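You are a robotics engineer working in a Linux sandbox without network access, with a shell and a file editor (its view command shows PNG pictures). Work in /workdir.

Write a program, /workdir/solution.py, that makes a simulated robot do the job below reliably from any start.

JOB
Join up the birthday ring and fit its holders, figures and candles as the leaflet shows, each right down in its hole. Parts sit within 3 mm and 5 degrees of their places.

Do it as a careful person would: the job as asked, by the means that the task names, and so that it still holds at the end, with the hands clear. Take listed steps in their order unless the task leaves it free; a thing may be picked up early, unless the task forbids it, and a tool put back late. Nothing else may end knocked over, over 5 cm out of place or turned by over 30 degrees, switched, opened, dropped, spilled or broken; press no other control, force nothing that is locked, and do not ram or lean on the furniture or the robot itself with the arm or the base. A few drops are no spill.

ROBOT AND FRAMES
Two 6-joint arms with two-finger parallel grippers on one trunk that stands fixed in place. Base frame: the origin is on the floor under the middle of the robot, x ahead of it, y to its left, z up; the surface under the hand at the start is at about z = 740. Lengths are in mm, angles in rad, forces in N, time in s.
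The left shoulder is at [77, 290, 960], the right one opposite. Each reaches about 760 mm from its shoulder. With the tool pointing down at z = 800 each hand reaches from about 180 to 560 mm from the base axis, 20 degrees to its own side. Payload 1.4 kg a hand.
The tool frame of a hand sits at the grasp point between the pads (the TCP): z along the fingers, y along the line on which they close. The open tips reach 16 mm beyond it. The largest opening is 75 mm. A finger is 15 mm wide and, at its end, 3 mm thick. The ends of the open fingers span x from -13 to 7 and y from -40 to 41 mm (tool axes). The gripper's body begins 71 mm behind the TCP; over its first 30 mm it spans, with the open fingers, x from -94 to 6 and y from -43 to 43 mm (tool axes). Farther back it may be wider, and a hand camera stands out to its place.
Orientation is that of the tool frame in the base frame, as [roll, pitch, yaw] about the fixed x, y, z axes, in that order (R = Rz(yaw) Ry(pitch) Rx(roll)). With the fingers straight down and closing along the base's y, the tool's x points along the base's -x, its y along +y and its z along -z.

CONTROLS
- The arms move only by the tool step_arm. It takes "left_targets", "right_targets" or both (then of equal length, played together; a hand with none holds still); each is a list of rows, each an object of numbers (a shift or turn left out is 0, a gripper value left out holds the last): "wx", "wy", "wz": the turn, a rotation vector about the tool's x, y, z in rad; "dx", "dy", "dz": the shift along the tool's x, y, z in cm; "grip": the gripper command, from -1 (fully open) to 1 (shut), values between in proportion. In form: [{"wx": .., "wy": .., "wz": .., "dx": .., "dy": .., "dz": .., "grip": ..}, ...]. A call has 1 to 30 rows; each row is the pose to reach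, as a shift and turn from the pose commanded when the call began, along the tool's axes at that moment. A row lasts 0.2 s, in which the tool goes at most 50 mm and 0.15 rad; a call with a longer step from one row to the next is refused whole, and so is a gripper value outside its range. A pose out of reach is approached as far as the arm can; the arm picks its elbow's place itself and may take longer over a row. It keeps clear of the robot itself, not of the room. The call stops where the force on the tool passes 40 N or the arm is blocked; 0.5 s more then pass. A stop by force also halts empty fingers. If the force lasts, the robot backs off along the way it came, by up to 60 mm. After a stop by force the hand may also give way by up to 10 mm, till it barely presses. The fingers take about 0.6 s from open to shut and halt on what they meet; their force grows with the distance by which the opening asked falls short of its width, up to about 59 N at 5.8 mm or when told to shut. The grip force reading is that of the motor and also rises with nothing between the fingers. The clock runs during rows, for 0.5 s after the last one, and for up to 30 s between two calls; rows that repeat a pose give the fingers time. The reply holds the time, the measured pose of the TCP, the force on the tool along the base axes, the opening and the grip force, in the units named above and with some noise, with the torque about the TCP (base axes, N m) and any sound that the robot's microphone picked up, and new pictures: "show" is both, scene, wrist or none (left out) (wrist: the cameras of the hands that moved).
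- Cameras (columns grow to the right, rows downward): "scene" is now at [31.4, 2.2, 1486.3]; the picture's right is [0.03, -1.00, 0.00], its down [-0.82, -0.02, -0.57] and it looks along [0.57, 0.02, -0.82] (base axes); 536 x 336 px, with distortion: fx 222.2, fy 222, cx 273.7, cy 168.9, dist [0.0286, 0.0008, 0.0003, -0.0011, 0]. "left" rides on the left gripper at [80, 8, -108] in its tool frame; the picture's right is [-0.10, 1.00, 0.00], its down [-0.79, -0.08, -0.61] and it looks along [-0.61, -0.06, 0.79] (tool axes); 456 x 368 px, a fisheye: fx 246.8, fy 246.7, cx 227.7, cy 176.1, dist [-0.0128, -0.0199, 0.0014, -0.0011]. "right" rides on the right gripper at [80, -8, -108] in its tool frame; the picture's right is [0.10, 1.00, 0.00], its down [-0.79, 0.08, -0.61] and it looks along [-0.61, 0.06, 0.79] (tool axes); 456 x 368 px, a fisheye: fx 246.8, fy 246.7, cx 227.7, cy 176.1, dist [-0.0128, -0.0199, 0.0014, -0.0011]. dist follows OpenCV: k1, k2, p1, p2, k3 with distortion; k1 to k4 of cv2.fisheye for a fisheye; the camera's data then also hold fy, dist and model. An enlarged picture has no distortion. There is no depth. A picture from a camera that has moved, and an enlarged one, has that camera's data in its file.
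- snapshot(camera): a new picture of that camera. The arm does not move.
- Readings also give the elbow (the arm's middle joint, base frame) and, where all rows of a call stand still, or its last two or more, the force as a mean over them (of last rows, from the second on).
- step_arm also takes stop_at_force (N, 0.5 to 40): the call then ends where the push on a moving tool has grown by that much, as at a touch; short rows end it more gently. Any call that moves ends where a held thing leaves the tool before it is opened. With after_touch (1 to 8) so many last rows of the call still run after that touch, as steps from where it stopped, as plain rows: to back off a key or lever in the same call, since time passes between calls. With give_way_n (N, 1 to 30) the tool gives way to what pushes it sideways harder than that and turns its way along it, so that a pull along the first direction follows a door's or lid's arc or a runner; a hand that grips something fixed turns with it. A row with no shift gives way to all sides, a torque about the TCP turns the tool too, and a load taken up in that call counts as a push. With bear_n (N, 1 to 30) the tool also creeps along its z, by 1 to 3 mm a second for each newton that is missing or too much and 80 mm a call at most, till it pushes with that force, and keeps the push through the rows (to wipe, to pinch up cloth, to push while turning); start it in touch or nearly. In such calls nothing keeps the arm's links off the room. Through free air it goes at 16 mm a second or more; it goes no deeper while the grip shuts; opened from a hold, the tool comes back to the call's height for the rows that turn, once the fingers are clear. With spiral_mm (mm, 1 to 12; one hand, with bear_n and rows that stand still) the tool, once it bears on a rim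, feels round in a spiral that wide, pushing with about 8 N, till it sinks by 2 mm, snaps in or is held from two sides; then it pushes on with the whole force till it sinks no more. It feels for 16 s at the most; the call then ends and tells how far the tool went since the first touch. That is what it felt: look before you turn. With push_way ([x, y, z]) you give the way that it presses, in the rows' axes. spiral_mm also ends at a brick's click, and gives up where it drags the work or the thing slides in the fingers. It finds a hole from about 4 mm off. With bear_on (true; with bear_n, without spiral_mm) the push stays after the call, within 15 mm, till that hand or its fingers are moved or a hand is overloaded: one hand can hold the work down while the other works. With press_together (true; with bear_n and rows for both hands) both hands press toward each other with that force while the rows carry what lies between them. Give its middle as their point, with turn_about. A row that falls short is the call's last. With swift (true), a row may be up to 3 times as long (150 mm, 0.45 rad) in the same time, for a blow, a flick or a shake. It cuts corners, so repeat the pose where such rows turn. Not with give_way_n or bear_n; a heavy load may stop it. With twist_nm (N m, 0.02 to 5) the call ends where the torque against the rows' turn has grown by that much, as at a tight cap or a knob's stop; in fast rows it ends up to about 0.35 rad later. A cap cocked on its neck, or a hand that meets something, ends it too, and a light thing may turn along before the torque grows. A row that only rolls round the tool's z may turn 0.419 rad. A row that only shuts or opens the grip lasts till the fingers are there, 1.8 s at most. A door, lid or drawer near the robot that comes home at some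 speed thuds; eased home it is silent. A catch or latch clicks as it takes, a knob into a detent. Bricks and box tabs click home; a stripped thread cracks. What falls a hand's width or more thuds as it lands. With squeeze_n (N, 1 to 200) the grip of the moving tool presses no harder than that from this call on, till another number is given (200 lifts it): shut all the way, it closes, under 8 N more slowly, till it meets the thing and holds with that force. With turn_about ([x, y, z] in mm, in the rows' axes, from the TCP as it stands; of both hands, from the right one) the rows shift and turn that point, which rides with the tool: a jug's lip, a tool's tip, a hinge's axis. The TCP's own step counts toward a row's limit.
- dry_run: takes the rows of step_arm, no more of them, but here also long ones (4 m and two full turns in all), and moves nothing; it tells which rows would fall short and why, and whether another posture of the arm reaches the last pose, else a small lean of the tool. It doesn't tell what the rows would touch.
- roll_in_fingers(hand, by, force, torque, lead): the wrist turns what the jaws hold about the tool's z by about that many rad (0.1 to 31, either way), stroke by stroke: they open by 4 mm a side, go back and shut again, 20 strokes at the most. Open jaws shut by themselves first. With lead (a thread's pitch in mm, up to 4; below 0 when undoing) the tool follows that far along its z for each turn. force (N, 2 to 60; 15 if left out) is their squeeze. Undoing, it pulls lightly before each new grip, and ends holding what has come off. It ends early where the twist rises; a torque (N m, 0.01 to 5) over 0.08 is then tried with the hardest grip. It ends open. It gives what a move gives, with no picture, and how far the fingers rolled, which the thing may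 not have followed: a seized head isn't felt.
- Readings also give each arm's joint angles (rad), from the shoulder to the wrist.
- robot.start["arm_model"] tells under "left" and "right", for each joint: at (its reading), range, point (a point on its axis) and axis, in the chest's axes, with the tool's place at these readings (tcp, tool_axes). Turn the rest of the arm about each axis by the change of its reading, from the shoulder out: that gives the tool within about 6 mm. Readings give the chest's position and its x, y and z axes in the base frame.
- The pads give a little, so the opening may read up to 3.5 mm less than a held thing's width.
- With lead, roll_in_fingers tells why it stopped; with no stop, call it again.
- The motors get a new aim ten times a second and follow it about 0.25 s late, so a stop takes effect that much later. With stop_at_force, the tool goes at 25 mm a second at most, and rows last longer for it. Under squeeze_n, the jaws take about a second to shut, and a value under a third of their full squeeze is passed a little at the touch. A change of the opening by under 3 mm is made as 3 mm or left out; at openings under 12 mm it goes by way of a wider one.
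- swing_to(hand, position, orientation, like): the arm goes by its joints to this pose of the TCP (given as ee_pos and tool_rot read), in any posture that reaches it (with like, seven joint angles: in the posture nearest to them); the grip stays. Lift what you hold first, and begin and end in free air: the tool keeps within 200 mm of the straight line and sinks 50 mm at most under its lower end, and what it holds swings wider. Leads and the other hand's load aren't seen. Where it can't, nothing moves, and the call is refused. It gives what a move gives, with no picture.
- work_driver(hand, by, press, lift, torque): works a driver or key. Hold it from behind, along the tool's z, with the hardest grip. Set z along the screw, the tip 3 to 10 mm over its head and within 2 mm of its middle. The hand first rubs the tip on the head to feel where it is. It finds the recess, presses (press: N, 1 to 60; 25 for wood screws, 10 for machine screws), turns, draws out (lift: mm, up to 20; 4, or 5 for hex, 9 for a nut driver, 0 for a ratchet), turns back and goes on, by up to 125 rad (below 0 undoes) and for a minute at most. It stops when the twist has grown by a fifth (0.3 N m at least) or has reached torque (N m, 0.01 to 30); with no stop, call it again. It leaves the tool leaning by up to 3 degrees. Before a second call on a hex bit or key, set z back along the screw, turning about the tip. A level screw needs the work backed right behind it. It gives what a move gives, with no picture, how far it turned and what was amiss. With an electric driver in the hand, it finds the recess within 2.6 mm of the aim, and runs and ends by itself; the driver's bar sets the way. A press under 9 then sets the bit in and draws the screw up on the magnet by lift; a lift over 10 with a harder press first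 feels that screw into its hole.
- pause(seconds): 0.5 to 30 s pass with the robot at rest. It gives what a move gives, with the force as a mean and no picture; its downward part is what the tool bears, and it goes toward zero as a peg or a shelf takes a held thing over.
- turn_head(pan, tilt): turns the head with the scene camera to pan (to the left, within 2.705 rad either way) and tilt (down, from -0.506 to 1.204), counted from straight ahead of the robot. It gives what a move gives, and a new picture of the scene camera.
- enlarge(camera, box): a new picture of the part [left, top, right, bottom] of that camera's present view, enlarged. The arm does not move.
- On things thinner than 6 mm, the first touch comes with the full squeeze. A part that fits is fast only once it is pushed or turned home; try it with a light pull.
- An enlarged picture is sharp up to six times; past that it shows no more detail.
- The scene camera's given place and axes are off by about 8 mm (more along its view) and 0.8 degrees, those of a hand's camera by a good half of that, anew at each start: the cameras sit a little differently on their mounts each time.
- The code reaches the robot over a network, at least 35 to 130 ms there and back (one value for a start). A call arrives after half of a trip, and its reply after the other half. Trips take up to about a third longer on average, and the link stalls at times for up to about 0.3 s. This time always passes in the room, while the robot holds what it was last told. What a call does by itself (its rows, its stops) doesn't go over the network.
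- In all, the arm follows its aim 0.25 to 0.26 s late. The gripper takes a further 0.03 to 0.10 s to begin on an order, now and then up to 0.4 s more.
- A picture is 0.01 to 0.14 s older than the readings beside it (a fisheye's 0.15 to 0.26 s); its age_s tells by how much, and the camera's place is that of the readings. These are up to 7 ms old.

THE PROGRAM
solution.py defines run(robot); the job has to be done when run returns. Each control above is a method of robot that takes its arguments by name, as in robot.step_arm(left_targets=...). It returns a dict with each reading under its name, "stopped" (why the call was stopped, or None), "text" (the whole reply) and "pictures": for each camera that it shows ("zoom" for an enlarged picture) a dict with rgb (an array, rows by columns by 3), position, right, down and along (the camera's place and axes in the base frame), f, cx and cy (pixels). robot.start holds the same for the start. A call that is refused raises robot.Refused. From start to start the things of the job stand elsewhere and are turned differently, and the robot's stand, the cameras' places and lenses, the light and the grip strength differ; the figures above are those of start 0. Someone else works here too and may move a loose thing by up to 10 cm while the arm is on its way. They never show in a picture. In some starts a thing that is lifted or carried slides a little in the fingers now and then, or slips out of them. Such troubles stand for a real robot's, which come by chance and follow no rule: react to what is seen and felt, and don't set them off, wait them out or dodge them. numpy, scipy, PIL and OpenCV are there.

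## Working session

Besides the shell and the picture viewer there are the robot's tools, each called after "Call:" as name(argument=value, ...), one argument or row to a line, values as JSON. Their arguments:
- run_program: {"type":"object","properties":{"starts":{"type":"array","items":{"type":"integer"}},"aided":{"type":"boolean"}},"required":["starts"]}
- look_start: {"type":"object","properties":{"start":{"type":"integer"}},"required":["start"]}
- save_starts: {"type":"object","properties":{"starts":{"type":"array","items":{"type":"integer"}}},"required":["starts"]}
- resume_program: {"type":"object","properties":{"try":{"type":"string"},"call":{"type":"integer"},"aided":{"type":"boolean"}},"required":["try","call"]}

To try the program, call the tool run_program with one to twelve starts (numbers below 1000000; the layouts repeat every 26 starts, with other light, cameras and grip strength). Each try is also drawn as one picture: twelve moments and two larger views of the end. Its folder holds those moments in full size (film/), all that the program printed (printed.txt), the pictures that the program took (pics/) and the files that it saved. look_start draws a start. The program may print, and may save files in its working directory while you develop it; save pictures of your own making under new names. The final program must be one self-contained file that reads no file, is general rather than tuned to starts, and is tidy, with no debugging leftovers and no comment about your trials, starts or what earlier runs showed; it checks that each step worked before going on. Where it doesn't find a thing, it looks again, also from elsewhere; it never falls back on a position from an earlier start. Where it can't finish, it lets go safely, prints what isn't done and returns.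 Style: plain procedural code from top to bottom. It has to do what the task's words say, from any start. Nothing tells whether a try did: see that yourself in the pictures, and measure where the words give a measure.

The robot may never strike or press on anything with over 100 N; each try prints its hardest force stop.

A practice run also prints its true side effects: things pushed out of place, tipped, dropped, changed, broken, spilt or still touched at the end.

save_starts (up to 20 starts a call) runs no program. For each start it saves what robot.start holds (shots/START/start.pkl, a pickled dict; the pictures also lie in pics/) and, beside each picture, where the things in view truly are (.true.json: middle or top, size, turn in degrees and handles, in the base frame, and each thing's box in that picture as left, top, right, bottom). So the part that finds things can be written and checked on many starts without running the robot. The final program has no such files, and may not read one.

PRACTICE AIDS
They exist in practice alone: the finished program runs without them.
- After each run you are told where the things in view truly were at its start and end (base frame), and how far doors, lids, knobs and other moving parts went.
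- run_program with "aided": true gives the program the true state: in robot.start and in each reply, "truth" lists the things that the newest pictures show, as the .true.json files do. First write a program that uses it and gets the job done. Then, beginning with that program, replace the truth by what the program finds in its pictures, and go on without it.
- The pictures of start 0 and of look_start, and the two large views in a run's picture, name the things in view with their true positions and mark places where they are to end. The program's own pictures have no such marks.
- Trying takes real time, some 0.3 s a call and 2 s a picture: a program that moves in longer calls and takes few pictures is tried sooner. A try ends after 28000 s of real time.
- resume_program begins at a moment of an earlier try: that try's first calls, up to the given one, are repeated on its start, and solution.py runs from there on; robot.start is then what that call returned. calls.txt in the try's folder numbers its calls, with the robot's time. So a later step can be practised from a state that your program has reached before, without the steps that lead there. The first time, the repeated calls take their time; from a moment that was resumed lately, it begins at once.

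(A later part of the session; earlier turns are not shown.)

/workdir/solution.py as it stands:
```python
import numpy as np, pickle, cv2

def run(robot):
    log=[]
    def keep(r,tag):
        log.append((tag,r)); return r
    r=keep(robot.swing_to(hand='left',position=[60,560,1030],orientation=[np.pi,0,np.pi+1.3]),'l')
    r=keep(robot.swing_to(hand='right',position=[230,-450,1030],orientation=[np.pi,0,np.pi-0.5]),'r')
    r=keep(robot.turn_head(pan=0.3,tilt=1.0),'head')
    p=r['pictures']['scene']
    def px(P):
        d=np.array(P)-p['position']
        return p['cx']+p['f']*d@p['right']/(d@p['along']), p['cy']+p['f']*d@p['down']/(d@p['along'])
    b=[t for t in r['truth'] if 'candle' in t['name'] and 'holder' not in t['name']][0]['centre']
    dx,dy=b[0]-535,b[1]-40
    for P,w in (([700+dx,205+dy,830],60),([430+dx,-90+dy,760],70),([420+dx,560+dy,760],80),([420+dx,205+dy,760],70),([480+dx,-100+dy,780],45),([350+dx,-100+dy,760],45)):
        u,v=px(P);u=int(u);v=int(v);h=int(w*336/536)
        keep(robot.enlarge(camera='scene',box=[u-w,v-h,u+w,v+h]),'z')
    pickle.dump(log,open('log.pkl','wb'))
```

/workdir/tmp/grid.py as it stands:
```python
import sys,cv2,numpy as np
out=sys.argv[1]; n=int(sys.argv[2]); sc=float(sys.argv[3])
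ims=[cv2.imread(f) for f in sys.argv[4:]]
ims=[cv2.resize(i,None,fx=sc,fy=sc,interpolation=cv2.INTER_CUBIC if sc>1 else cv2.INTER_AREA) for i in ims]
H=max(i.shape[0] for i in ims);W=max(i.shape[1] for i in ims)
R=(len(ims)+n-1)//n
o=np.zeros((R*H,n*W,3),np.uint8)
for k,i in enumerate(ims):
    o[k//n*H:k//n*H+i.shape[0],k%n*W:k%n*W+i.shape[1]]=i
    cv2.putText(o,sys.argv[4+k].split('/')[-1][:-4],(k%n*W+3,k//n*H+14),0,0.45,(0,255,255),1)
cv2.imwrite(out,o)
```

```bash
cd /workdir; mkdir -p dev; cat > dev/lib0.py <<'E'
import numpy as np, pickle, cv2
from scipy.spatial.transform import Rotation as Rot
np.set_printoptions(precision=2,suppress=True,linewidth=160)
LOG=[]; ST={}
def call(name,tag='',**k):
    r=getattr(ST['robot'],name)(**k)
    LOG.append((tag,name,k,r))
    if 'left_ee_pos' in r: ST['r']=r
    return r
def save(): pickle.dump(LOG,open('log.pkl','wb'))
def begin(robot): ST['robot']=robot; ST['r']=robot.start; LOG.append(('start','start',{},robot.start))
def pose(h,r=None):
    r=r or ST['r']
    return np.array(r[h+'_ee_pos'],float),Rot.from_euler('xyz',r[h+'_tool_rot']).as_matrix()
def ori(yaw,tilt): return Rot.from_euler('ZY',[yaw,-tilt],degrees=True).as_matrix()@np.diag([-1.,1,-1])
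def rows(dp,dw,n,grip=None,hold=0):
    o=[]
    for i in list(range(1,n+1))+[n]*hold:
        d=dict(zip(('dx','dy','dz','wx','wy','wz'),map(float,np.r_[dp/10,dw]*i/n)))
        if grip is not None: d['grip']=grip
        o.append(d)
    return o
def move(h,p,R,tag='',step=30,hold=1,grip=None,**k):
    p0,R0=pose(h)
    dp=R0.T@(np.array(p,float)-p0);dw=Rot.from_matrix(R0.T@R).as_rotvec()
    n=int(max(1,np.ceil(np.linalg.norm(dp)/step),np.ceil(np.linalg.norm(dw)/0.12)))
    r=call('step_arm',tag,**{h+'_targets':rows(dp,dw,n,grip,hold)},**k)
    p1,R1=pose(h)
    print(tag,'err',p1-p,np.degrees(Rot.from_matrix(R1@R.T).as_rotvec()),'F',r[h+'_contact_force'],r['stopped'],r['t'])
    return r
def shift(h,d,tag='',n=1,hold=1,**k):
    p0,R0=pose(h)
    r=call('step_arm',tag,**{h+'_targets':rows(R0.T@np.array(d,float),np.zeros(3),n,None,hold)},**k)
    p1,R1=pose(h)
    print(tag,d,'went',p1-p0,np.degrees(Rot.from_matrix(R1@R0.T).as_rotvec()),'F',r[h+'_contact_force'],r['stopped'],r['t'])
    return r
def swing(h,p,R,tag=''):
    return call('swing_to',tag,hand=h,position=[float(v) for v in p],orientation=[float(v) for v in Rot.from_matrix(R).as_euler('xyz')])
def zoom(c,u,v,w,tag=''):
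    h=w*(368/456 if c!='scene' else 336/536)
    return call('enlarge',tag,camera=c,box=[int(u-w),int(v-h),int(u+w),int(v+h)])
def spx(p,P):
    d=np.array(P)-p['position']
    return p['cx']+p['f']*d@p['right']/(d@p['along']), p['cy']+p['f']*d@p['down']/(d@p['along'])
E
cat dev/lib0.py > solution.py; cat >> solution.py <<'E'
def run(robot):
    begin(robot)
    swing('right',[230,-450,1030],ori(-28,0))
    C=np.array([415,205,768.])
    for yaw,tilt,z in ((0,0,60),(0,25,60),(-40,25,60),(40,25,60),(-80,0,60),(60,0,60),(0,-20,80),(-15,40,80)):
        R=ori(yaw,tilt)
        cam=C-210*(R@np.array([-0.61,-0.06,0.79]))
        p=cam-R@np.array([80,8,-108.])
        p[2]=max(p[2],800)
        move('left',p,R,'go')
        move('left',p,R,'fine')
        call('snapshot','pose',camera='left')
        zoom('left',228,176,140,'pose')
    R=ori(0,20);p=np.array([400,205,820.])
    move('left',p,R,'go');move('left',p,R,'fine')
    zoom('left',228,176,140,'small')
    for d in [[1,0,0]]*4+[[-1,0,0]]*4+[[0,1,0]]*4+[[0,-1,0]]*4+[[0,0,-1]]*4+[[0,0,1]]*4:
        shift('left',d,'s')
        zoom('left',228,176,140,'small')
    call('step_arm','shut',left_targets=[{'grip':1}],show='both')
    zoom('left',228,176,38,'tips')
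    call('step_arm','half',left_targets=[{'grip':0.3}],show='both')
    zoom('left',228,176,76,'tips')
    print(ST['r']['text'])
    save()
E
```

```text
(no output)
```

Call:
run_program(
  starts=[5],
)

```text
start 5: the program ran to its end; ended at 72 s after 88 calls; force stops 0; side effects: none; picture: runs/008_start5/film.png
truly, at the start (base frame, mm): blue ring piece middle [430.0, 205.0, 758.0], turned -90.0 degrees; orange ring piece middle [504.0, 549.0, 758.0], turned 14.0 degrees; pink ring piece middle [270.0, 541.0, 758.0], turned 68.0 degrees; candle holder middle [335.0, 15.0, 760.0], turned -90.0 degrees; birthday candle middle [485.0, 40.0, 792.0], turned -90.0 degrees; candle holder middle [335.0, -60.0, 760.0], turned -90.0 degrees; birthday candle middle [485.0, 0.0, 792.0], turned -90.0 degrees; candle holder middle [335.0, -135.0, 760.0], turned -90.0 degrees; birthday candle middle [485.0, -40.0, 792.0], turned -90.0 degrees; candle holder middle [267.0, 15.0, 760.0], turned -90.0 degrees; birthday candle middle [485.0, -80.0, 792.0], turned -90.0 degrees; candle holder middle [267.0, -60.0, 760.0], turned -90.0 degrees; birthday candle middle [485.0, -120.0, 792.0], turned -90.0 degrees; candle holder middle [267.0, -135.0, 760.0], turned -90.0 degrees; birthday candle middle [485.0, -160.0, 792.0], turned -90.0 degrees; toadstool figure middle [410.0, -60.0, 777.0], turned -90.0 degrees
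truly, at the end (base frame, mm): blue ring piece middle [430.0, 205.0, 758.0], turned -90.0 degrees; orange ring piece middle [504.0, 549.0, 758.0], turned 14.0 degrees; pink ring piece middle [270.0, 541.0, 758.0], turned 68.0 degrees; candle holder middle [335.0, 15.0, 760.0], turned -90.0 degrees; birthday candle middle [485.0, 40.0, 792.0], turned -90.0 degrees; candle holder middle [335.0, -60.0, 760.0], turned -90.0 degrees; birthday candle middle [485.0, 0.0, 792.0], turned -90.0 degrees; candle holder middle [335.0, -135.0, 760.0], turned -90.0 degrees; birthday candle middle [485.0, -40.0, 792.0], turned -90.0 degrees; candle holder middle [267.0, 15.0, 760.0], turned -90.0 degrees; birthday candle middle [485.0, -80.0, 792.0], turned -90.0 degrees; candle holder middle [267.0, -60.0, 760.0], turned -90.0 degrees; birthday candle middle [485.0, -120.0, 792.0], turned -90.0 degrees; candle holder middle [267.0, -135.0, 760.0], turned -90.0 degrees; birthday candle middle [485.0, -160.0, 792.0], turned -90.0 degrees; toadstool figure middle [410.0, -60.0, 777.0], turned -90.0 degrees
   0.11] F [1.1, 0.8, -0.2] None 44.4
s [-1, 0, 0] went [0.1 0.5 0. ] [-0.06  0.06  0.03] F [0.2, -0.6, 0.4] None 45.6
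s [-1, 0, 0] went [-0.2 -0.5 -0.2] [ 0.    0.11 -0.06] F [0.0, -0.3, 0.5] None 46.8
s [-1, 0, 0] went [-0.3 -0.2 -0.1] [-0.   -0.   -0.11] F [1.0, -1.2, -0.6] None 48.0
s [-1, 0, 0] went [-2.3  0.7 -1. ] [0.12 0.29 0.04] F [0.2, 0.3, -0.4] None 49.2
s [0, 1, 0] went [ 0.1  0.4 -0.1] [0. 0. 0.] F [0.2, -0.3, -0.5] None 50.4
s [0, 1, 0] went [0.  0.3 0. ] [-0.    0.    0.11] F [0.2, 0.9, -0.5] None 51.6
s [0, 1, 0] went [-0.1  0.9 -0.2] [ 0.11 -0.   -0.08] F [0.8, -0.5, 0.0] None 53.0
s [0, 1, 0] went [0.1 0.1 0.3] [0. 0. 0.] F [0.6, 0.2, -0.6] None 54.1
s [0, -1, 0] went [0. 0. 0.] [0. 0. 0.] F [0.2, -0.8, -0.4] None 55.4
s [0, -1, 0] went [-0.2 -0.6  0. ] [0. 0. 0.] F [-0.1, -0.4, -1.0] None 56.6
s [0, -1, 0] went [-0.2 -0.6  0.1] [ 0.    0.   -0.11] F [-0.7, 0.5, 0.1] None 57.9
s [0, -1, 0] went [-0.4 -0.8  0.1] [-0.11  0.   -0.04] F [0.4, 0.5, 0.6] None 59.1
s [0, 0, -1] went [0.1 0.3 0. ] [ 0.   -0.    0.11] F [-0.8, -0.3, 0.2] None 60.3
s [0, 0, -1] went [ 0.1 -0.2  0. ] [-0.   -0.11  0.  ] F [-0.1, -0.4, -1.0] None 61.6
s [0, 0, -1] went [ 0.1 -0.2 -0.3] [-0.   -0.   -0.11] F [0.6, 0.1, -0.4] None 62.9
s [0, 0, -1] went [ 0.8 -0.1 -0.4] [-0.   -0.23  0.11] F [0.3, 1.3, 0.2] None 64.1
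s [0, 0, 1] went [-0.4 -0.6  0.2] [-0.12  0.   -0.04] F [0.6, 0.9, -0.6] None 65.4
s [0, 0, 1] went [0.2 0.5 0. ] [0. 0. 0.] F [-0.2, -0.2, -0.2] None 66.6
s [0, 0, 1] went [-0.4  0.3  0.1] [0.05 0.11 0.02] F [0.6, -1.0, 0.1] None 67.8
s [0, 0, 1] went [-0.6 -0.2 -0.3] [0.06 0.11 0.02] F [-0.5, -0.8, 0.5] None 69.1
t: 72.0
left_ee_pos: [400.0, 204.2, 818.6]
left_tool_rot: [3.138, 0.34, -3.14]
left_contact_force: [0.0, -0.7, -0.3]
left_mean force: [0.01, 0.09, -0.26]
left_ft_torque: [-0.02, 0.03, 0.0]
left_width: 26.0
left_grasp_force: 0.0
left_joint angles: [0.286, 0.354, 0.0, 2.08, 0.38, 1.669, 0.272]
left_elbow: [167.2, 269.0, 1208.1]
right_ee_pos: [231.3, -451.8, 1029.3]
right_tool_rot: [-3.136, 0.008, 2.649]
right_contact_force: [0.0, 0.4, -0.6]
right_mean force: [0.24, 0.08, 0.02]
right_ft_torque: [0.0, 0.0, -0.03]
right_width: 75.0
right_grasp_force: 0.0
right_joint angles: [-0.686, 0.007, 0.0, 1.621, 1.504, 1.574, -0.194]
right_elbow: [77.0, -314.0, 1224.0]
left joints allow a turn about the tool's z of: [2.443, -1.745]
chest position: [0.1, -0.0, 959.9]
chest axes: [[1.0, 0.0, 0.0], [0.0, 1.0, 0.0], [0.0, 0.0, 1.0]]
head pan, tilt: [0.405, 1.131]
```

```bash
cd /workdir; head -36 runs/008_start5/printed.txt; P=runs/008_start5/pics; ls $P | grep png | tr '\n' ' ' | cut -c1-700;  cat $P/005_zoom.json; python3 tmp/grid.py tmp/a.png 4 0.9 $P/004_left.png $P/005_zoom.png $P/009_zoom.png $P/013_zoom.png $P/017_zoom.png $P/021_zoom.png $P/029_zoom.png $P/033_zoom.png $P/085_left.png $P/086_zoom.png $P/088_zoom.png $P/087_scene.png
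```

```text
go err [-0.3 -1.5  2.7] [-0.02 -0.11  0.21] F [0.2, 0.3, -0.5] None 3.6
fine err [ 1.  -0.2 -0.2] [-0.03 -0.29  0.21] F [-0.3, -0.5, -0.9] None 4.7
go err [-0.94  1.3  -2.95] [ 0.03  0.82 -0.48] F [1.8, -0.1, -1.0] None 6.7
fine err [-0.84  0.    0.05] [-0.29  0.02 -0.11] F [0.0, -0.1, 0.6] None 7.7
go err [ 0.28 -0.17  0.95] [ 0.29 -0.51  0.35] F [-0.4, 0.2, 0.2] None 10.0
fine err [ 0.28 -0.17  0.45] [ 0.27 -0.21 -0.04] F [-0.4, 0.7, 0.3] None 11.1
go err [-0.    2.23  1.05] [-0.53  0.1  -0.3 ] F [-0.8, 0.1, 0.4] None 14.6
fine err [-0.6  -0.07 -0.35] [ 0.12 -0.02  0.07] F [-0.2, 0.3, -0.3] None 15.7
go err [ 0.32 -0.67 -0.4 ] [ 0.21 -0.17  0.1 ] F [0.2, 1.0, 0.6] None 20.4
fine err [ 0.42 -0.27 -0.4 ] [ 0.26 -0.16  0.21] F [0.1, -0.6, -0.2] None 21.4
go err [-0.77  1.26 -0.6 ] [-0.2   0.68 -0.44] F [1.1, 1.0, 0.1] None 26.8
fine err [-0.77  0.16 -0.2 ] [-0.22  0.43  0.08] F [-0.2, 0.3, -0.9] None 27.9
go err [ 0.8  -1.    2.94] [-0.19 -0.69  0.56] F [-0.7, 0.5, -0.1] None 31.1
fine err [ 0.2  -0.6   0.04] [-0.09 -0.18  0.07] F [0.1, 1.1, 0.0] None 32.1
go err [-1.15  0.89 -1.4 ] [ 0.39  0.5  -0.18] F [1.4, -1.3, -1.1] None 35.1
fine err [ 0.15  0.29 -0.5 ] [ 0.2   0.13 -0.26] F [-0.5, 0.2, 0.1] None 36.1
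go err [-0.1  0.   2. ] [-0.46 -0.63 -0.08] F [-0.8, 0.4, -1.0] None 38.1
fine err [ 1.3 -0.3  0.3] [-0.03  0.   -0.22] F [-0.8, 0.5, -0.1] None 39.2
s [1, 0, 0] went [0.  0.  0.1] [0. 0. 0.] F [-0.6, -0.3, 0.1] None 40.4
s [1, 0, 0] went [0.7 0.  0.3] [0.06 0.06 0.02] F [-1.0, 0.1, -0.1] None 41.6
s [1, 0, 0] went [ 0.7 -0.5 -0.4] [0. 0. 0.] F [-0.4, -0.2, -0.6] None 43.1
s [1, 0, 0] went [ 0.9  0.2 -0.5] [0.   0.   0.11] F [1.1, 0.8, -0.2] None 44.4
s [-1, 0, 0] went [0.1 0.5 0. ] [-0.06  0.06  0.03] F [0.2, -0.6, 0.4] None 45.6
s [-1, 0, 0] went [-0.2 -0.5 -0.2] [ 0.    0.11 -0.06] F [0.0, -0.3, 0.5] None 46.8
s [-1, 0, 0] went [-0.3 -0.2 -0.1] [-0.   -0.   -0.11] F [1.0, -1.2, -0.6] None 48.0
s [-1, 0, 0] went [-2.3  0.7 -1. ] [0.12 0.29 0.04] F [0.2, 0.3, -0.4] None 49.2
s [0, 1, 0] went [ 0.1  0.4 -0.1] [0. 0. 0.] F [0.2, -0.3, -0.5] None 50.4
s [0, 1, 0] went [0.  0.3 0. ] [-0.    0.    0.11] F [0.2, 0.9, -0.5] None 51.6
s [0, 1, 0] went [-0.1  0.9 -0.2] [ 0.11 -0.   -0.08] F [0.8, -0.5, 0.0] None 53.0
s [0, 1, 0] went [0.1 0.1 0.3] [0. 0. 0.] F [0.6, 0.2, -0.6] None 54.1
s [0, -1, 0] went [0. 0. 0.] [0. 0. 0.] F [0.2, -0.8, -0.4] None 55.4
s [0, -1, 0] went [-0.2 -0.6  0. ] [0. 0. 0.] F [-0.1, -0.4, -1.0] None 56.6
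s [0, -1, 0] went [-0.2 -0.6  0.1] [ 0.    0.   -0.11] F [-0.7, 0.5, 0.1] None 57.9
s [0, -1, 0] went [-0.4 -0.8  0.1] [-0.11  0.   -0.04] F [0.4, 0.5, 0.6] None 59.1
s [0, 0, -1] went [0.1 0.3 0. ] [ 0.   -0.    0.11] F [-0.8, -0.3, 0.2] None 60.3
s [0, 0, -1] went [ 0.1 -0.2  0. ] [-0.   -0.11  0.  ] F [-0.1, -0.4, -1.0] None 61.6
000_left.png 000_right.png 000_scene.png 004_left.png 005_zoom.png 009_left.png 010_zoom.png 013_left.png 014_zoom.png 018_left.png 019_zoom.png 023_left.png 024_zoom.png 028_left.png 029_zoom.png 033_left.png 034_zoom.png 037_left.png 038_zoom.png 042_zoom.png 044_zoom.png 046_zoom.png 048_zoom.png 051_zoom.png 053_zoom.png 055_zoom.png 057_zoom.png 060_zoom.png 062_zoom.png 064_zoom.png 066_zoom.png 068_zoom.png 071_zoom.png 073_zoom.png 075_zoom.png 077_zoom.png 080_zoom.png 082_zoom.png 084_zoom.png 086_zoom.png 089_zoom.png 091_zoom.png 093_zoom.png 095_zoom.png 096_left.png 096_scene.png 097_zoom.png 098_left.png 098_scene.png 099_zoom.png 
{"position": [288.6, 216.0, 932.3], "right": [0.0945, 0.9955, 0.0013], "down": [0.7853, -0.0754, 0.6146], "along": [0.612, -0.057, -0.7888], "f": 321.7, "cx": 227.2, "cy": 228.9, "age_s": 0.235}[ WARN:0@0.029] global loadsave.cpp:275 findDecoder imread_('runs/008_start5/pics/009_zoom.png'): can't open/read file: check file path/integrity
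[ WARN:0@0.030] global loadsave.cpp:275 findDecoder imread_('runs/008_start5/pics/013_zoom.png'): can't open/read file: check file path/integrity
[ WARN:0@0.030] global loadsave.cpp:275 findDecoder imread_('runs/008_start5/pics/017_zoom.png'): can't open/read file: check file path/integrity
[ WARN:0@0.030] global loadsave.cpp:275 findDecoder imread_('runs/008_start5/pics/021_zoom.png'): can't open/read file: check file path/integrity
[ WARN:0@0.038] global loadsave.cpp:275 findDecoder imread_('runs/008_start5/pics/033_zoom.png'): can't open/read file: check file path/integrity
[ WARN:0@0.038] global loadsave.cpp:275 findDecoder imread_('runs/008_start5/pics/085_left.png'): can't open/read file: check file path/integrity
[ WARN:0@0.045] global loadsave.cpp:275 findDecoder imread_('runs/008_start5/pics/088_zoom.png'): can't open/read file: check file path/integrity
[ WARN:0@0.045] global loadsave.cpp:275 findDecoder imread_('runs/008_start5/pics/087_scene.png'): can't open/read file: check file path/integrity
Traceback (most recent call last):
  File "/workdir/tmp/grid.py", line 4, in <module>
    ims=[cv2.resize(i,None,fx=sc,fy=sc,interpolation=cv2.INTER_CUBIC if sc>1 else cv2.INTER_AREA) for i in ims]
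         ~~~~~~~~~~^^^^^^^^^^^^^^^^^^^^^^^^^^^^^^^^^^^^^^^^^^^^^^^^^^^^^^^^^^^^^^^^^^^^^^^^^^^^^^
cv2.error: OpenCV(4.12.0) /io/opencv/modules/imgproc/src/resize.cpp:4208: error: (-215:Assertion failed) !ssize.empty() in function 'resize'
```

View /workdir/tmp/a.png

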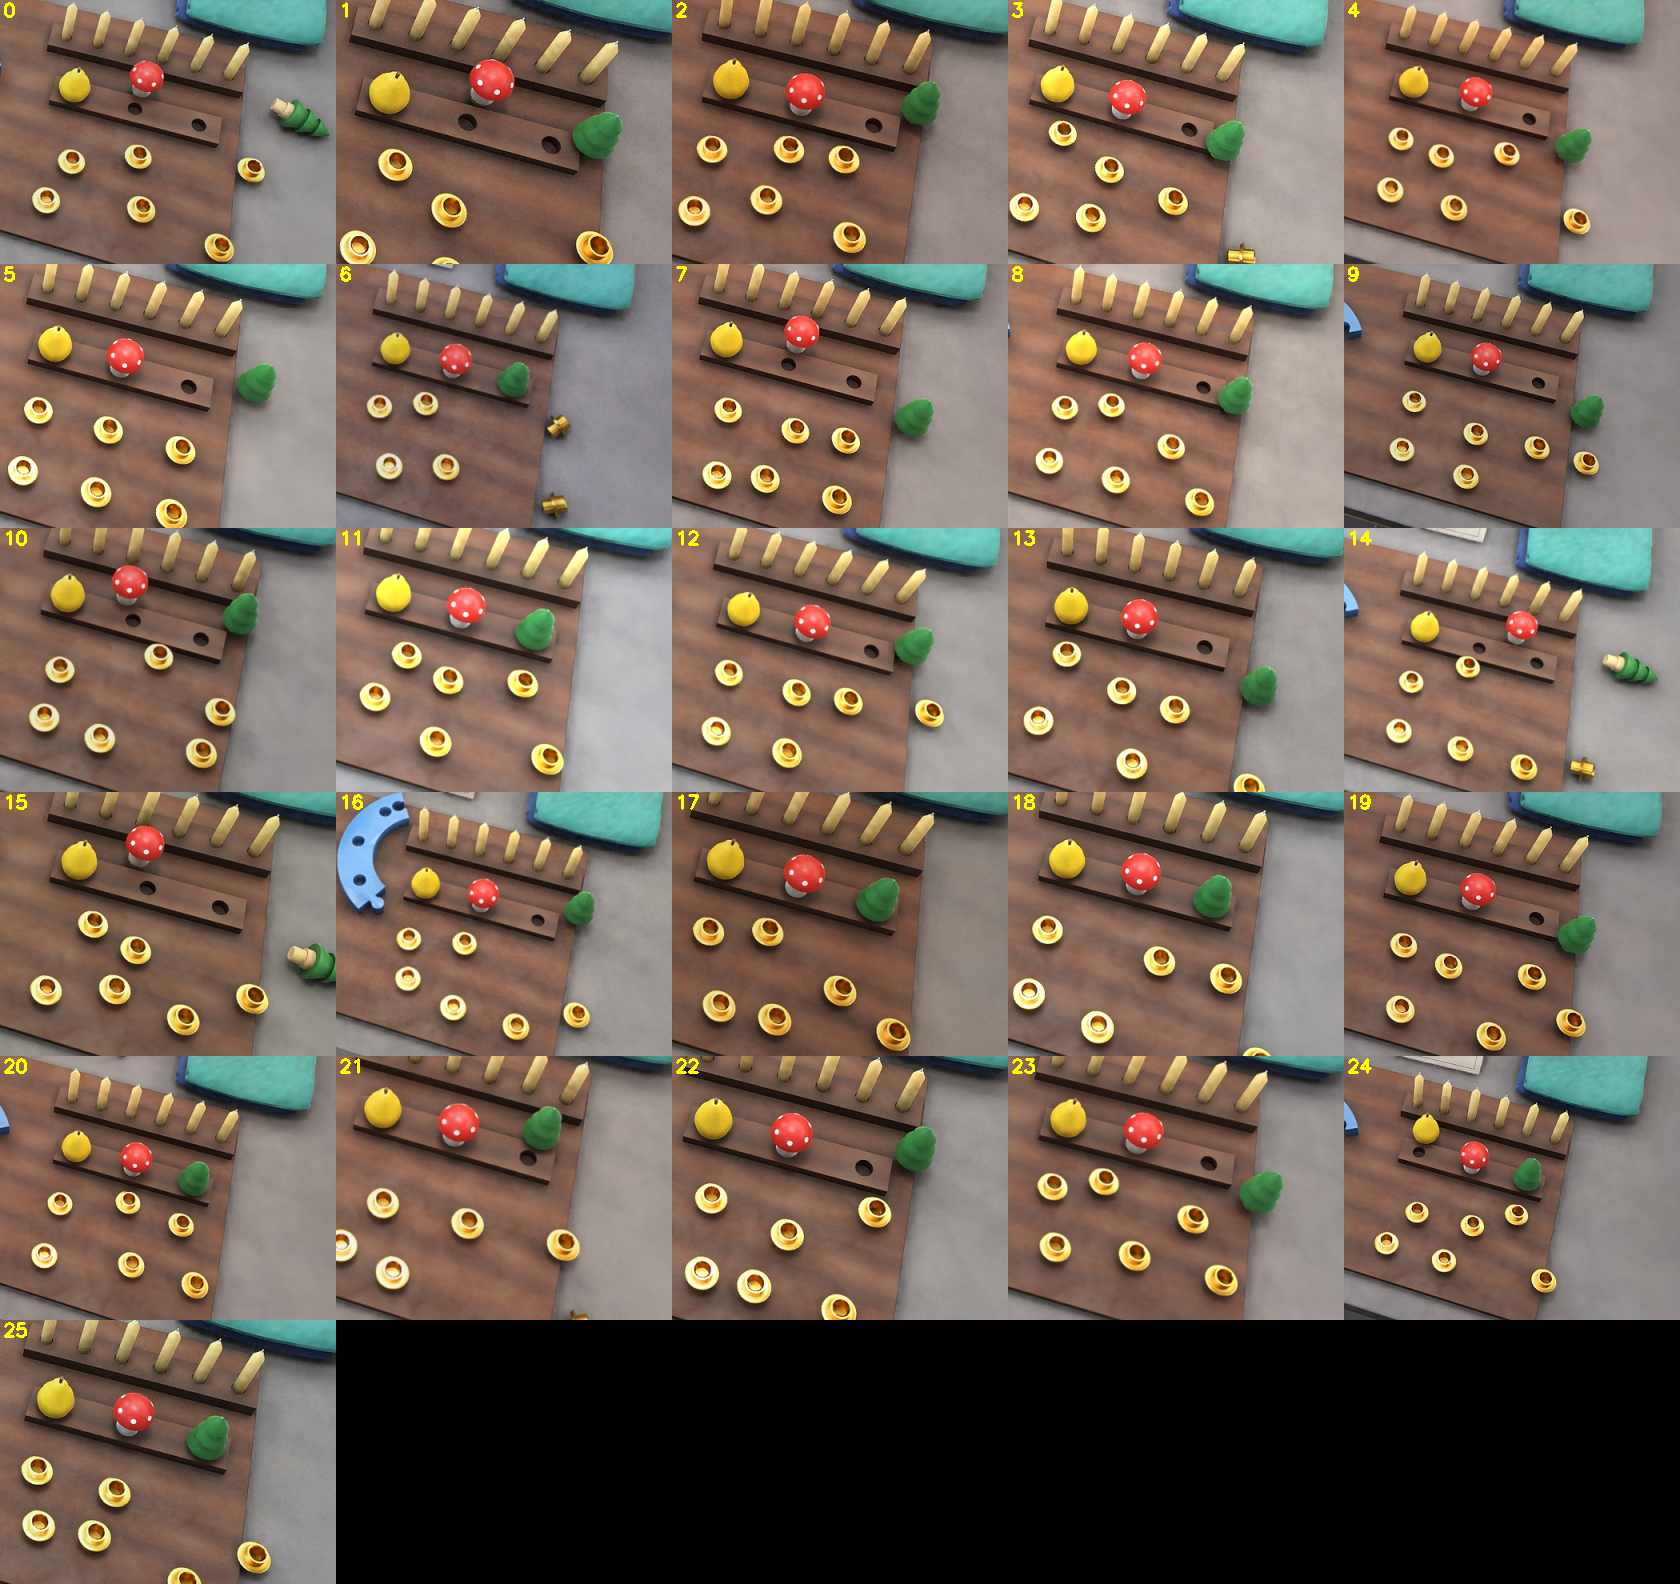

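```bash
cd /workdir; rm tmp/a.png; P=runs/008_start5/pics; python3 tmp/grid.py tmp/a.png 4 0.85 $P/004_left.png $P/005_zoom.png $P/010_zoom.png $P/024_zoom.png $P/096_left.png $P/097_zoom.png $P/099_zoom.png $P/098_scene.png; cat $P/097_zoom.json
```

```text
{"position": [289.9, 210.9, 892.8], "right": [0.0914, 0.9951, 0.0356], "down": [0.5377, -0.0794, 0.8393], "along": [0.8381, -0.0576, -0.5424], "f": 1459.3, "cx": 225.8, "cy": 231.4, "age_s": 0.246}
```

View /workdir/tmp/a.png

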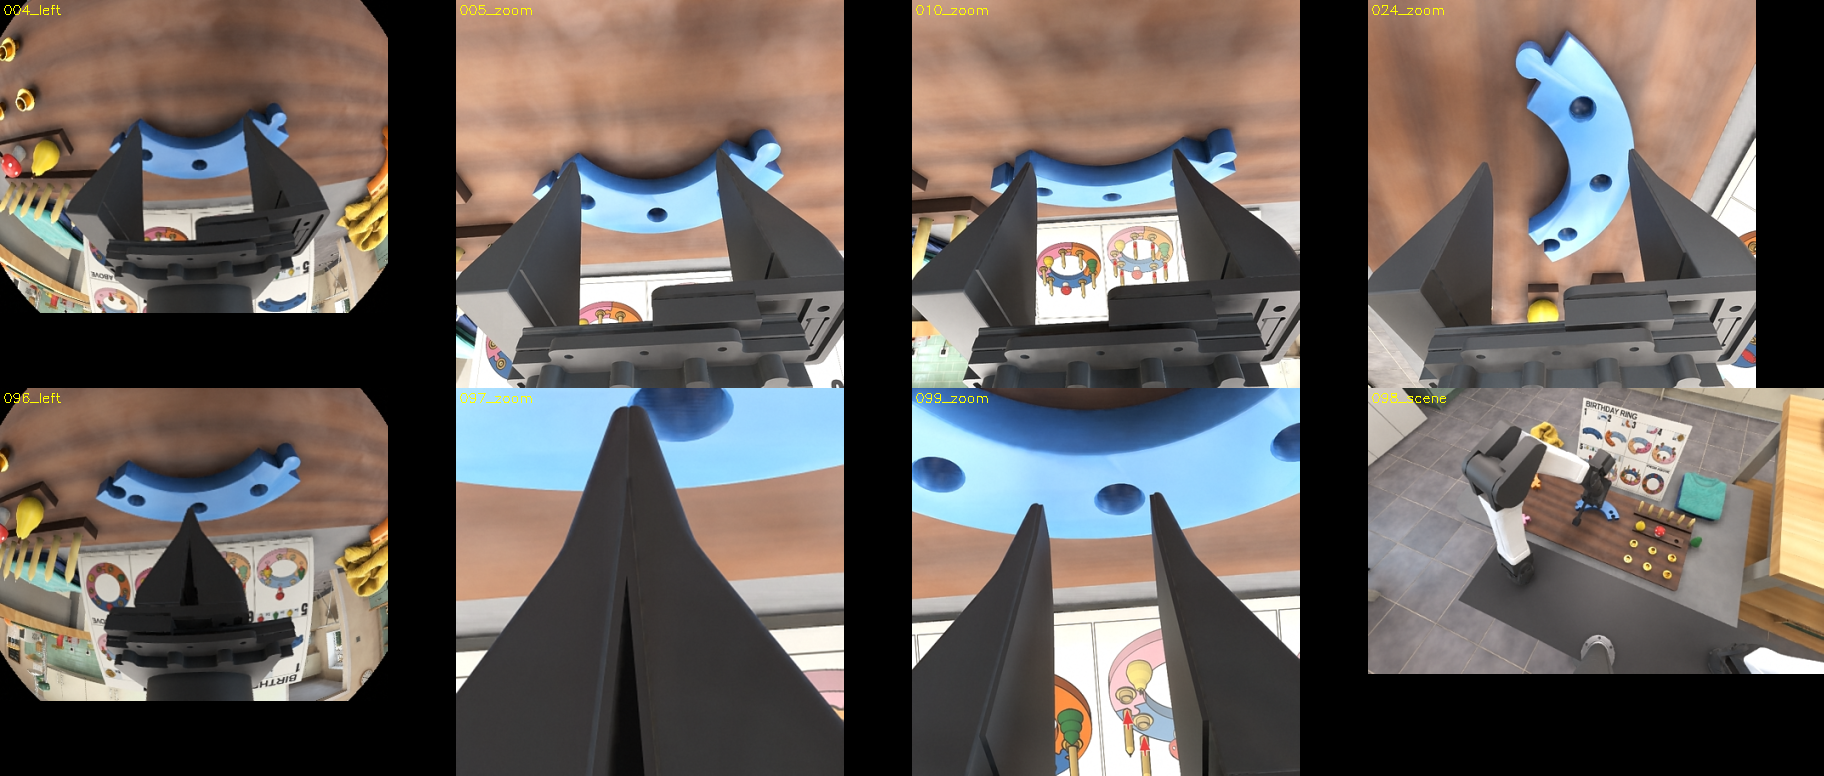

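```bash
cd /workdir; cat > dev/an.py <<'E'
import pickle,numpy as np,cv2,glob
from scipy.spatial.transform import Rotation as Rot
np.set_printoptions(precision=2,suppress=True,linewidth=170)
def load(d): return pickle.load(open(f'/workdir/runs/{d}/log.pkl','rb'))
def proj(p,P):
    d=np.asarray(P,float)-p['position'];z=d@p['along']
    return np.stack([p['cx']+p['f']*(d@p['right'])/z,p['cy']+p['f']*(d@p['down'])/z],-1)
def ortho(p,c,z,w,h,res):
    X,Y=np.meshgrid(np.arange(-w,w,res),np.arange(-h,h,res))
    uv=proj(p,np.stack([c[0]-Y,c[1]-X,0*X+z],-1)).astype(np.float32)
    return cv2.remap(p['rgb'],uv[...,0],uv[...,1],cv2.INTER_CUBIC)
E
cat > tmp/t.py <<'E'
import sys;sys.path.insert(0,'dev')
from an import *
L=load('004_start0')
p=L[-3][1]['pictures']['zoom']
im=ortho(p,(480,205),768,125,60,0.2)
for k in range(0,1250,50): cv2.line(im,(k,0),(k,8),(255,255,0),1)
cv2.imwrite('tmp/a.png',im[:,:,::-1])
L=load('008_start5')
for t,n,k,r in L:
    if t=='s': print(r['left_joint angles'],r['left_ee_pos'],end=' ')
    if t=='small': print(r['pictures']['zoom']['position'])
E
python3 tmp/t.py
```

```text
[290.4 212.  893.8]
[0.284, 0.347, 0.0, 2.084, 0.375, 1.665, 0.265] [401.3, 204.7, 820.4] [290.4 212.  893.8]
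[0.284, 0.349, 0.0, 2.08, 0.377, 1.665, 0.265] [402.0, 204.7, 820.7] [291.1 212.  894.2]
[0.284, 0.353, 0.0, 2.075, 0.377, 1.665, 0.265] [402.7, 204.2, 820.3] [292.1 211.5 893.8]
[0.284, 0.358, 0.0, 2.072, 0.379, 1.665, 0.265] [403.6, 204.4, 819.8] [293.  211.7 893.1]
[0.281, 0.358, 0.0, 2.072, 0.377, 1.665, 0.265] [403.7, 204.9, 819.8] [293.  211.9 893.2]
[0.284, 0.358, 0.0, 2.072, 0.377, 1.665, 0.265] [403.5, 204.4, 819.6] [292.9 211.6 893. ]
[0.284, 0.358, 0.0, 2.073, 0.377, 1.665, 0.265] [403.2, 204.2, 819.5] [292.7 211.5 893. ]
[0.284, 0.356, 0.0, 2.08, 0.377, 1.665, 0.265] [400.9, 204.9, 818.5] [290.5 211.9 892.6]
[0.283, 0.356, 0.0, 2.08, 0.377, 1.665, 0.265] [401.0, 205.3, 818.4] [290.7 212.3 892.6]
[0.281, 0.356, 0.0, 2.08, 0.377, 1.665, 0.264] [401.0, 205.6, 818.4] [290.7 212.6 892.6]
[0.279, 0.356, 0.0, 2.082, 0.377, 1.665, 0.262] [400.9, 206.5, 818.2] [290.6 213.7 892.6]
[0.279, 0.354, 0.0, 2.082, 0.377, 1.665, 0.262] [401.0, 206.6, 818.5] [290.7 213.7 892.8]
[0.279, 0.354, 0.0, 2.082, 0.377, 1.665, 0.262] [401.0, 206.6, 818.5] [290.7 213.7 892.8]
[0.281, 0.354, 0.0, 2.082, 0.377, 1.665, 0.262] [400.8, 206.0, 818.5] [290.5 213.3 892.8]
[0.283, 0.354, 0.0, 2.082, 0.377, 1.665, 0.264] [400.6, 205.4, 818.6] [290.2 212.6 892.7]
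[0.284, 0.354, 0.0, 2.082, 0.377, 1.665, 0.265] [400.2, 204.6, 818.7] [290.2 212.1 892.9]
[0.284, 0.354, 0.0, 2.082, 0.377, 1.665, 0.265] [400.3, 204.9, 818.7] [290.3 212.3 892.9]
[0.284, 0.354, 0.0, 2.082, 0.377, 1.665, 0.265] [400.4, 204.7, 818.7] [290.4 212.2 892.7]
[0.284, 0.354, 0.0, 2.084, 0.374, 1.665, 0.265] [400.5, 204.5, 818.4] [290.4 211.8 892.1]
[0.284, 0.354, 0.0, 2.084, 0.37, 1.665, 0.265] [401.3, 204.4, 818.0] [290.7 211.7 891.9]
[0.286, 0.354, 0.0, 2.084, 0.37, 1.665, 0.267] [400.9, 203.8, 818.2] [290.9 212.  891.9]
[0.286, 0.354, 0.0, 2.084, 0.37, 1.665, 0.267] [401.1, 204.3, 818.2] [290.7 211.5 891.9]
[0.284, 0.354, 0.0, 2.084, 0.372, 1.665, 0.267] [400.7, 204.6, 818.3] [290.5 211.6 892. ]
[0.286, 0.354, 0.0, 2.084, 0.375, 1.665, 0.267] [400.1, 204.4, 818.0] [289.8 211.6 892.4]
```

View /workdir/tmp/a.png

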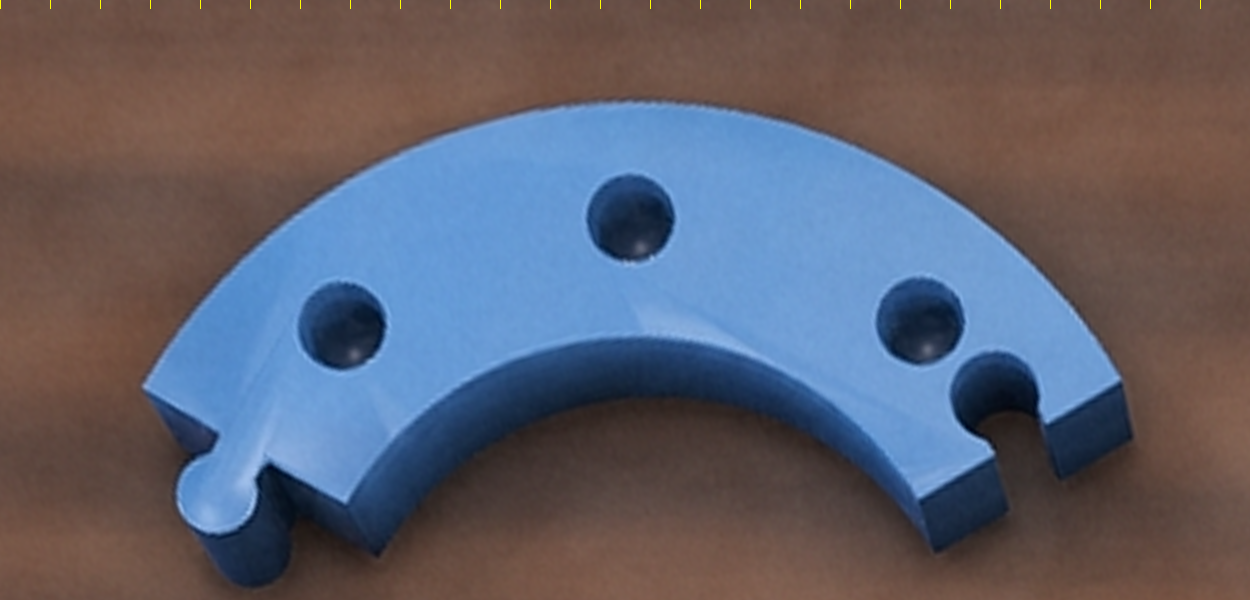

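```bash
cd /workdir
cat > dev/fit0.py <<'E'
from an import *
from scipy.optimize import least_squares
def rot2(a): return np.array([[np.cos(a),-np.sin(a)],[np.sin(a),np.cos(a)]])
G0=dict(Ro=114,Ri=66,gap=0.4,kd=11,kr=8,nw=5.5,sd=11,sr=8.8,sw=6.2,hr=8.7,H=20)
def edges(G):
    P=[];N=[]
    def arc(c,r,a0,a1,n,sg,M=np.eye(2)):
        a=np.radians(np.linspace(a0,a1,n));d=np.c_[np.cos(a),np.sin(a)]
        P.append((np.array(c)+r*d)@M.T);N.append(sg*d@M.T)
    def line(a,b,n,nr,M):
        P.append(np.linspace(a,b,n)@M.T);N.append(np.tile(nr,(n,1))@M.T)
    arc((0,0),G['Ro'],-58.5,58.5,80,1);arc((0,0),G['Ri'],-58,58,50,-1)
    M=rot2(np.pi/3)
    line((68,-G['gap']),(82,-G['gap']),8,(0,1),M);line((98,-G['gap']),(112,-G['gap']),8,(0,1),M)
    line((90-G['nw'],1),(90-G['nw'],4),3,(-1,0),M);line((90+G['nw'],1),(90+G['nw'],4),3,(1,0),M)
    arc((90,G['kd']),G['kr'],-35,215,24,1,M)
    M=rot2(-np.pi/3)
    line((68,G['gap']),(82,G['gap']),8,(0,-1),M);line((98,G['gap']),(112,G['gap']),8,(0,-1),M)
    line((90-G['sw'],1.5),(90-G['sw'],4),3,(1,0),M);line((90+G['sw'],1.5),(90+G['sw'],4),3,(-1,0),M)
    arc((90,G['sd']),G['sr'],-35,215,24,-1,M)
    for a in (-40,0,40): arc(90*rot2(np.radians(a))[:,0],G['hr'],0,345,24,-1)
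    P=np.vstack(P);N=np.vstack(N)
    return np.c_[P,np.full(len(P),G['H'])],np.c_[N,np.zeros(len(P))]
def cam(p): return np.array(p['position']),np.array([p['right'],p['down'],p['along']]).T
def pix(p,Q): return np.c_[p['cx']+p['f']*Q[:,0]/Q[:,2],p['cy']+p['f']*Q[:,1]/Q[:,2]]
def search(img,uv,n,S,key):
    s=np.arange(-S-1,S+1.01,0.5);t=np.c_[-n[:,1],n[:,0]]
    pr=0
    for k in (-1,0,1):
        xy=(uv[:,None]+s[None,:,None]*n[:,None]+k*t[:,None]).astype(np.float32)
        pr=pr+cv2.remap(img,xy[...,0],xy[...,1],cv2.INTER_LINEAR,borderMode=cv2.BORDER_REPLICATE)/3
    g=np.linalg.norm(pr[:,2:]-pr[:,:-2],axis=2);s=s[1:-1]
    ins=pr[:,:-2];ins=np.concatenate([ins[:,:1].repeat(3,1),ins[:,:-3]],1)
    out=pr[:,2:];out=np.concatenate([out[:,3:],out[:,-1:].repeat(3,1)],1)
    w=g*key(ins,out)*np.exp(-0.5*(s/S)**2)
    j=np.clip(w.argmax(1),1,len(s)-2);i=np.arange(len(j))
    a,b,c=g[i,j-1],g[i,j],g[i,j+1]
    d=np.clip(0.5*(a-c)/np.minimum(a-2*b+c,-1e-6),-1,1)
    return s[j]+0.5*d,w[i,j]
def bluekey(ins,out): return (ins[...,2]-ins[...,0]>35)*(ins[...,2]>out[...,2])*~((out.max(2)-out.min(2)<14)&(out.max(2)<110))
def fit(p,R,t,G,scales=(20,12,6,3,2,2),key=bluekey):
    img=cv2.GaussianBlur(p['rgb'].astype(np.float32),(0,0),0.7)
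    P,N=edges(G);T=np.cross([0,0,1],N)
    for S in scales:
        Q=P@R.T+t;uv=pix(p,Q);tt=pix(p,(P+0.1*T)@R.T+t)-uv;tt/=np.linalg.norm(tt,axis=1)[:,None]
        n=np.c_[-tt[:,1],tt[:,0]];n*=np.sign(((pix(p,(P+0.1*N)@R.T+t)-uv)*n).sum(1))[:,None]
        d,w=search(img,uv,n,S,key)
        ok=(w>6)&(uv.min(1)>3)&(uv[:,0]<img.shape[1]-4)&(uv[:,1]<img.shape[0]-4)
        tg=uv+d[:,None]*n
        f=lambda x:((pix(p,P[ok]@(Rot.from_rotvec(x[:3]).as_matrix()@R).T+t+x[3:])-tg[ok])*n[ok]).sum(1)
        x=least_squares(f,np.zeros(6),loss='cauchy',f_scale=max(0.3,S/6),x_scale=[.01]*3+[1]*3).x
        res=f(x);R=Rot.from_rotvec(x[:3]).as_matrix()@R;t=t+x[3:]
    return R,t,(ok,tg,n),res
def init(p,Rw,tw,G):
    c,Rc=cam(p);R=Rc.T@Rw;t=Rc.T@(tw-c)
    P,N=edges(G);uv=pix(p,P@R.T+t)
    m=np.zeros(p['rgb'].shape[:2],np.float32)
    o=np.vstack([uv[:80],uv[80:130][::-1]]);cv2.fillPoly(m,[o.astype(np.int32)],1)
    im=p['rgb'].astype(int);b=((im[...,2]-im[...,0]>35)&(im[...,2]>170)).astype(np.float32)
    b-=0.5*((b==0)&(im.max(2)>100))
    B=cv2.copyMakeBorder(b,60,60,60,60,0);s=cv2.matchTemplate(B,m,cv2.TM_CCORR)
    dy,dx=np.array(np.unravel_index(s.argmax(),s.shape))-60
    r=Rot.from_rotvec([-dy/p['f'],dx/p['f'],0]).as_matrix()
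    return r@R,r@t
def draw(p,R,t,G,sc=2):
    im=cv2.resize(p['rgb'],None,fx=sc,fy=sc,interpolation=cv2.INTER_CUBIC)
    for u in pix(p,edges(G)[0]@R.T+t): cv2.circle(im,tuple(((u+.5)*sc*16-8).astype(int)),16,(255,0,0),-1,cv2.LINE_AA,4)
    return im
E
cat > tmp/t.py <<'E'
import sys;sys.path.insert(0,'dev')
from fit0 import *
L=load('008_start5')
pics=[r['pictures']['zoom'] for t,n,k,r in L if t=='pose' and n=='enlarge']
G=dict(G0);Rw=np.eye(3);tw=np.array([430-71.3,205,748.])
fits=[fit(p,*init(p,Rw,tw,G),G) for p in pics]
ks=[k for k in G if k!='H']
for it in range(2):
    def f(x):
        g=dict(G);g.update(zip(ks,x));P,N=edges(g);o=[]
        for i,(p,(R,t,(ok,tg,n),_)) in enumerate(zip(pics,fits)):
            y=x[len(ks)+6*i:][:6]
            o.append(((pix(p,P[ok]@(Rot.from_rotvec(y[:3]/100).as_matrix()@R).T+t+y[3:])-tg[ok])*n[ok]).sum(1))
        return np.concatenate(o)
    x=least_squares(f,np.r_[[G[k] for k in ks],np.zeros(6*len(pics))],loss='cauchy',f_scale=0.3).x
    G.update(zip(ks,x));print({k:round(float(v),2) for k,v in G.items()})
    fits=[fit(p,F[0],F[1],G,(3,2)) for p,F in zip(pics,fits)]
for p,(R,t,(ok,_,_),res) in zip(pics,fits):
    c,Rc=cam(p);Rt=Rw@R.T;ct=tw-Rt@t
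    tcp=ct+Rt@Rc.T@(-c)
    print(ok.sum(),np.median(abs(res)).round(2),'pos',ct-c,'rot world',np.degrees(Rot.from_matrix(Rt@Rc.T).as_rotvec()),'cam',np.degrees(Rot.from_matrix(Rc.T@Rt).as_rotvec()))
cv2.imwrite('tmp/a.png',np.hstack([draw(pics[i],*fits[i][:2],G,1.5)[:500] for i in (0,4)])[:,:,::-1])
R,t=init(L[-8][3]['pictures']['zoom'] if 0 else [r['pictures']['zoom'] for t,n,k,r in L if t=='small'][0],Rw,tw,G)
c0=None
for p in [r['pictures']['zoom'] for t,n,k,r in L if t=='small']:
    R,t,_,res=fit(p,R,t,G,(12,6,3,2,2))
    c,Rc=cam(p);Rt=Rw@R.T;ct=tw-Rt@t
    v=np.array([0,-10,140.]);a=ct+Rt@v;b=c+Rc@v
    if c0 is None:c0=(a,b)
    print(a-c0[0],b-c0[1],np.degrees(Rot.from_matrix(Rt@Rc.T).as_rotvec()))
E
python3 tmp/t.py
```

```text
{'Ro': 113.37, 'Ri': 66.34, 'gap': 0.22, 'kd': 10.47, 'kr': 8.0, 'nw': 5.24, 'sd': 10.43, 'sr': 8.8, 'sw': 5.99, 'hr': 8.62, 'H': 20.0}
{'Ro': 113.37, 'Ri': 66.33, 'gap': 0.22, 'kd': 10.48, 'kr': 8.0, 'nw': 5.26, 'sd': 10.43, 'sr': 8.79, 'sw': 5.98, 'hr': 8.62, 'H': 20.0}
199 0.07 pos [-6.54  1.97  0.11] rot world [-0.97 -3.25 -0.76] cam [-3.32 -0.98  0.2 ]
206 0.08 pos [-6.31  3.53  3.92] rot world [-0.93 -3.11 -1.  ] cam [-3.21 -1.08 -0.17]
275 0.07 pos [-4.3   1.54  4.34] rot world [-0.41 -3.96 -0.87] cam [-3.12  0.52  2.56]
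213 0.08 pos [-8.39 -0.15  5.81] rot world [-1.34 -2.14 -0.52] cam [-1.   -1.49 -1.85]
273 0.12 pos [-6.36 -2.04  2.13] rot world [-1.73 -3.56 -0.72] cam [-2.01  2.27  2.64]
265 0.09 pos [-9.02  3.22  4.61] rot world [-0.79 -2.89 -0.48] cam [-1.04 -2.52 -1.33]
200 0.1 pos [-6.91  3.17 -4.51] rot world [-1.24 -3.75 -0.29] cam [-3.84 -0.97  0.12]
279 0.1 pos [-6.25  2.8   6.53] rot world [-0.33 -3.56 -0.98] cam [-3.52 -0.54  1.02]
[0. 0. 0.] [0. 0. 0.] [-0.8  -3.12 -0.76]
[ 0.07 -0.05  0.  ] [0.   0.   0.01] [-0.79 -3.09 -0.75]
[ 0.5  -0.17  0.31] [0.64 0.11 0.32] [-0.82 -3.12 -0.82]
[ 1.3  -0.65 -0.16] [ 1.59 -0.46 -0.14] [-0.77 -3.1  -0.79]
[ 2.02 -0.86 -0.79] [ 2.41 -0.08 -0.98] [-0.78 -3.12 -0.86]
[ 2.01 -0.88 -0.78] [ 2.47  0.1  -0.8 ] [-0.75 -3.09 -0.88]
[ 2.01 -0.87 -0.79] [ 2.31 -0.23 -1.07] [-0.78 -3.12 -0.84]
[ 1.87 -0.83 -0.89] [ 2.08 -0.39 -1.11] [-0.78 -3.11 -0.81]
[-0.64 -0.08 -2.17] [-0.52  0.14 -2.07] [-0.81 -3.09 -0.81]
[-0.61 -0.07 -2.18] [-0.32  0.68 -2.07] [-0.8  -3.09 -0.89]
[-0.65 -0.02 -2.18] [-0.33  1.01 -2.07] [-0.77 -3.11 -0.96]
[-0.96  0.77 -2.39] [-0.5   2.22 -2.17] [-0.79 -3.12 -1.03]
[-0.79  0.76 -2.09] [-0.32  2.22 -1.88] [-0.79 -3.08 -1.03]
[-0.83  0.79 -2.08] [-0.33  2.22 -1.88] [-0.78 -3.1  -1.02]
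[-0.8   0.81 -2.06] [-0.54  1.66 -1.87] [-0.79 -3.08 -0.94]
[-0.82  0.75 -2.06] [-0.87  0.81 -1.99] [-0.81 -3.11 -0.81]
[-1.05  0.11 -2.03] [-0.87  0.2  -1.78] [-0.78 -3.09 -0.74]
[-1.06  0.09 -2.03] [-0.77  0.48 -1.8 ] [-0.78 -3.09 -0.79]
[-0.85  0.03 -2.  ] [-0.59  0.33 -1.89] [-0.8  -3.09 -0.78]
[-0.75 -0.01 -2.2 ] [-0.48 -0.11 -2.37] [-0.78 -3.12 -0.8 ]
[-0.11 -0.25 -2.23] [ 0.05 -0.26 -2.23] [-0.79 -3.12 -0.79]
[-0.25 -0.82 -2.22] [ 0.22  0.18 -2.27] [-0.76 -3.13 -0.93]
[-0.24 -0.85 -2.21] [ 0.07 -0.39 -2.22] [-0.79 -3.1  -0.84]
[-0.61 -0.74 -2.25] [-0.24 -0.23 -2.27] [-0.79 -3.12 -0.86]
[-1.34 -0.53 -2.37] [-1.2  -0.26 -2.2 ] [-0.79 -3.09 -0.81]
```

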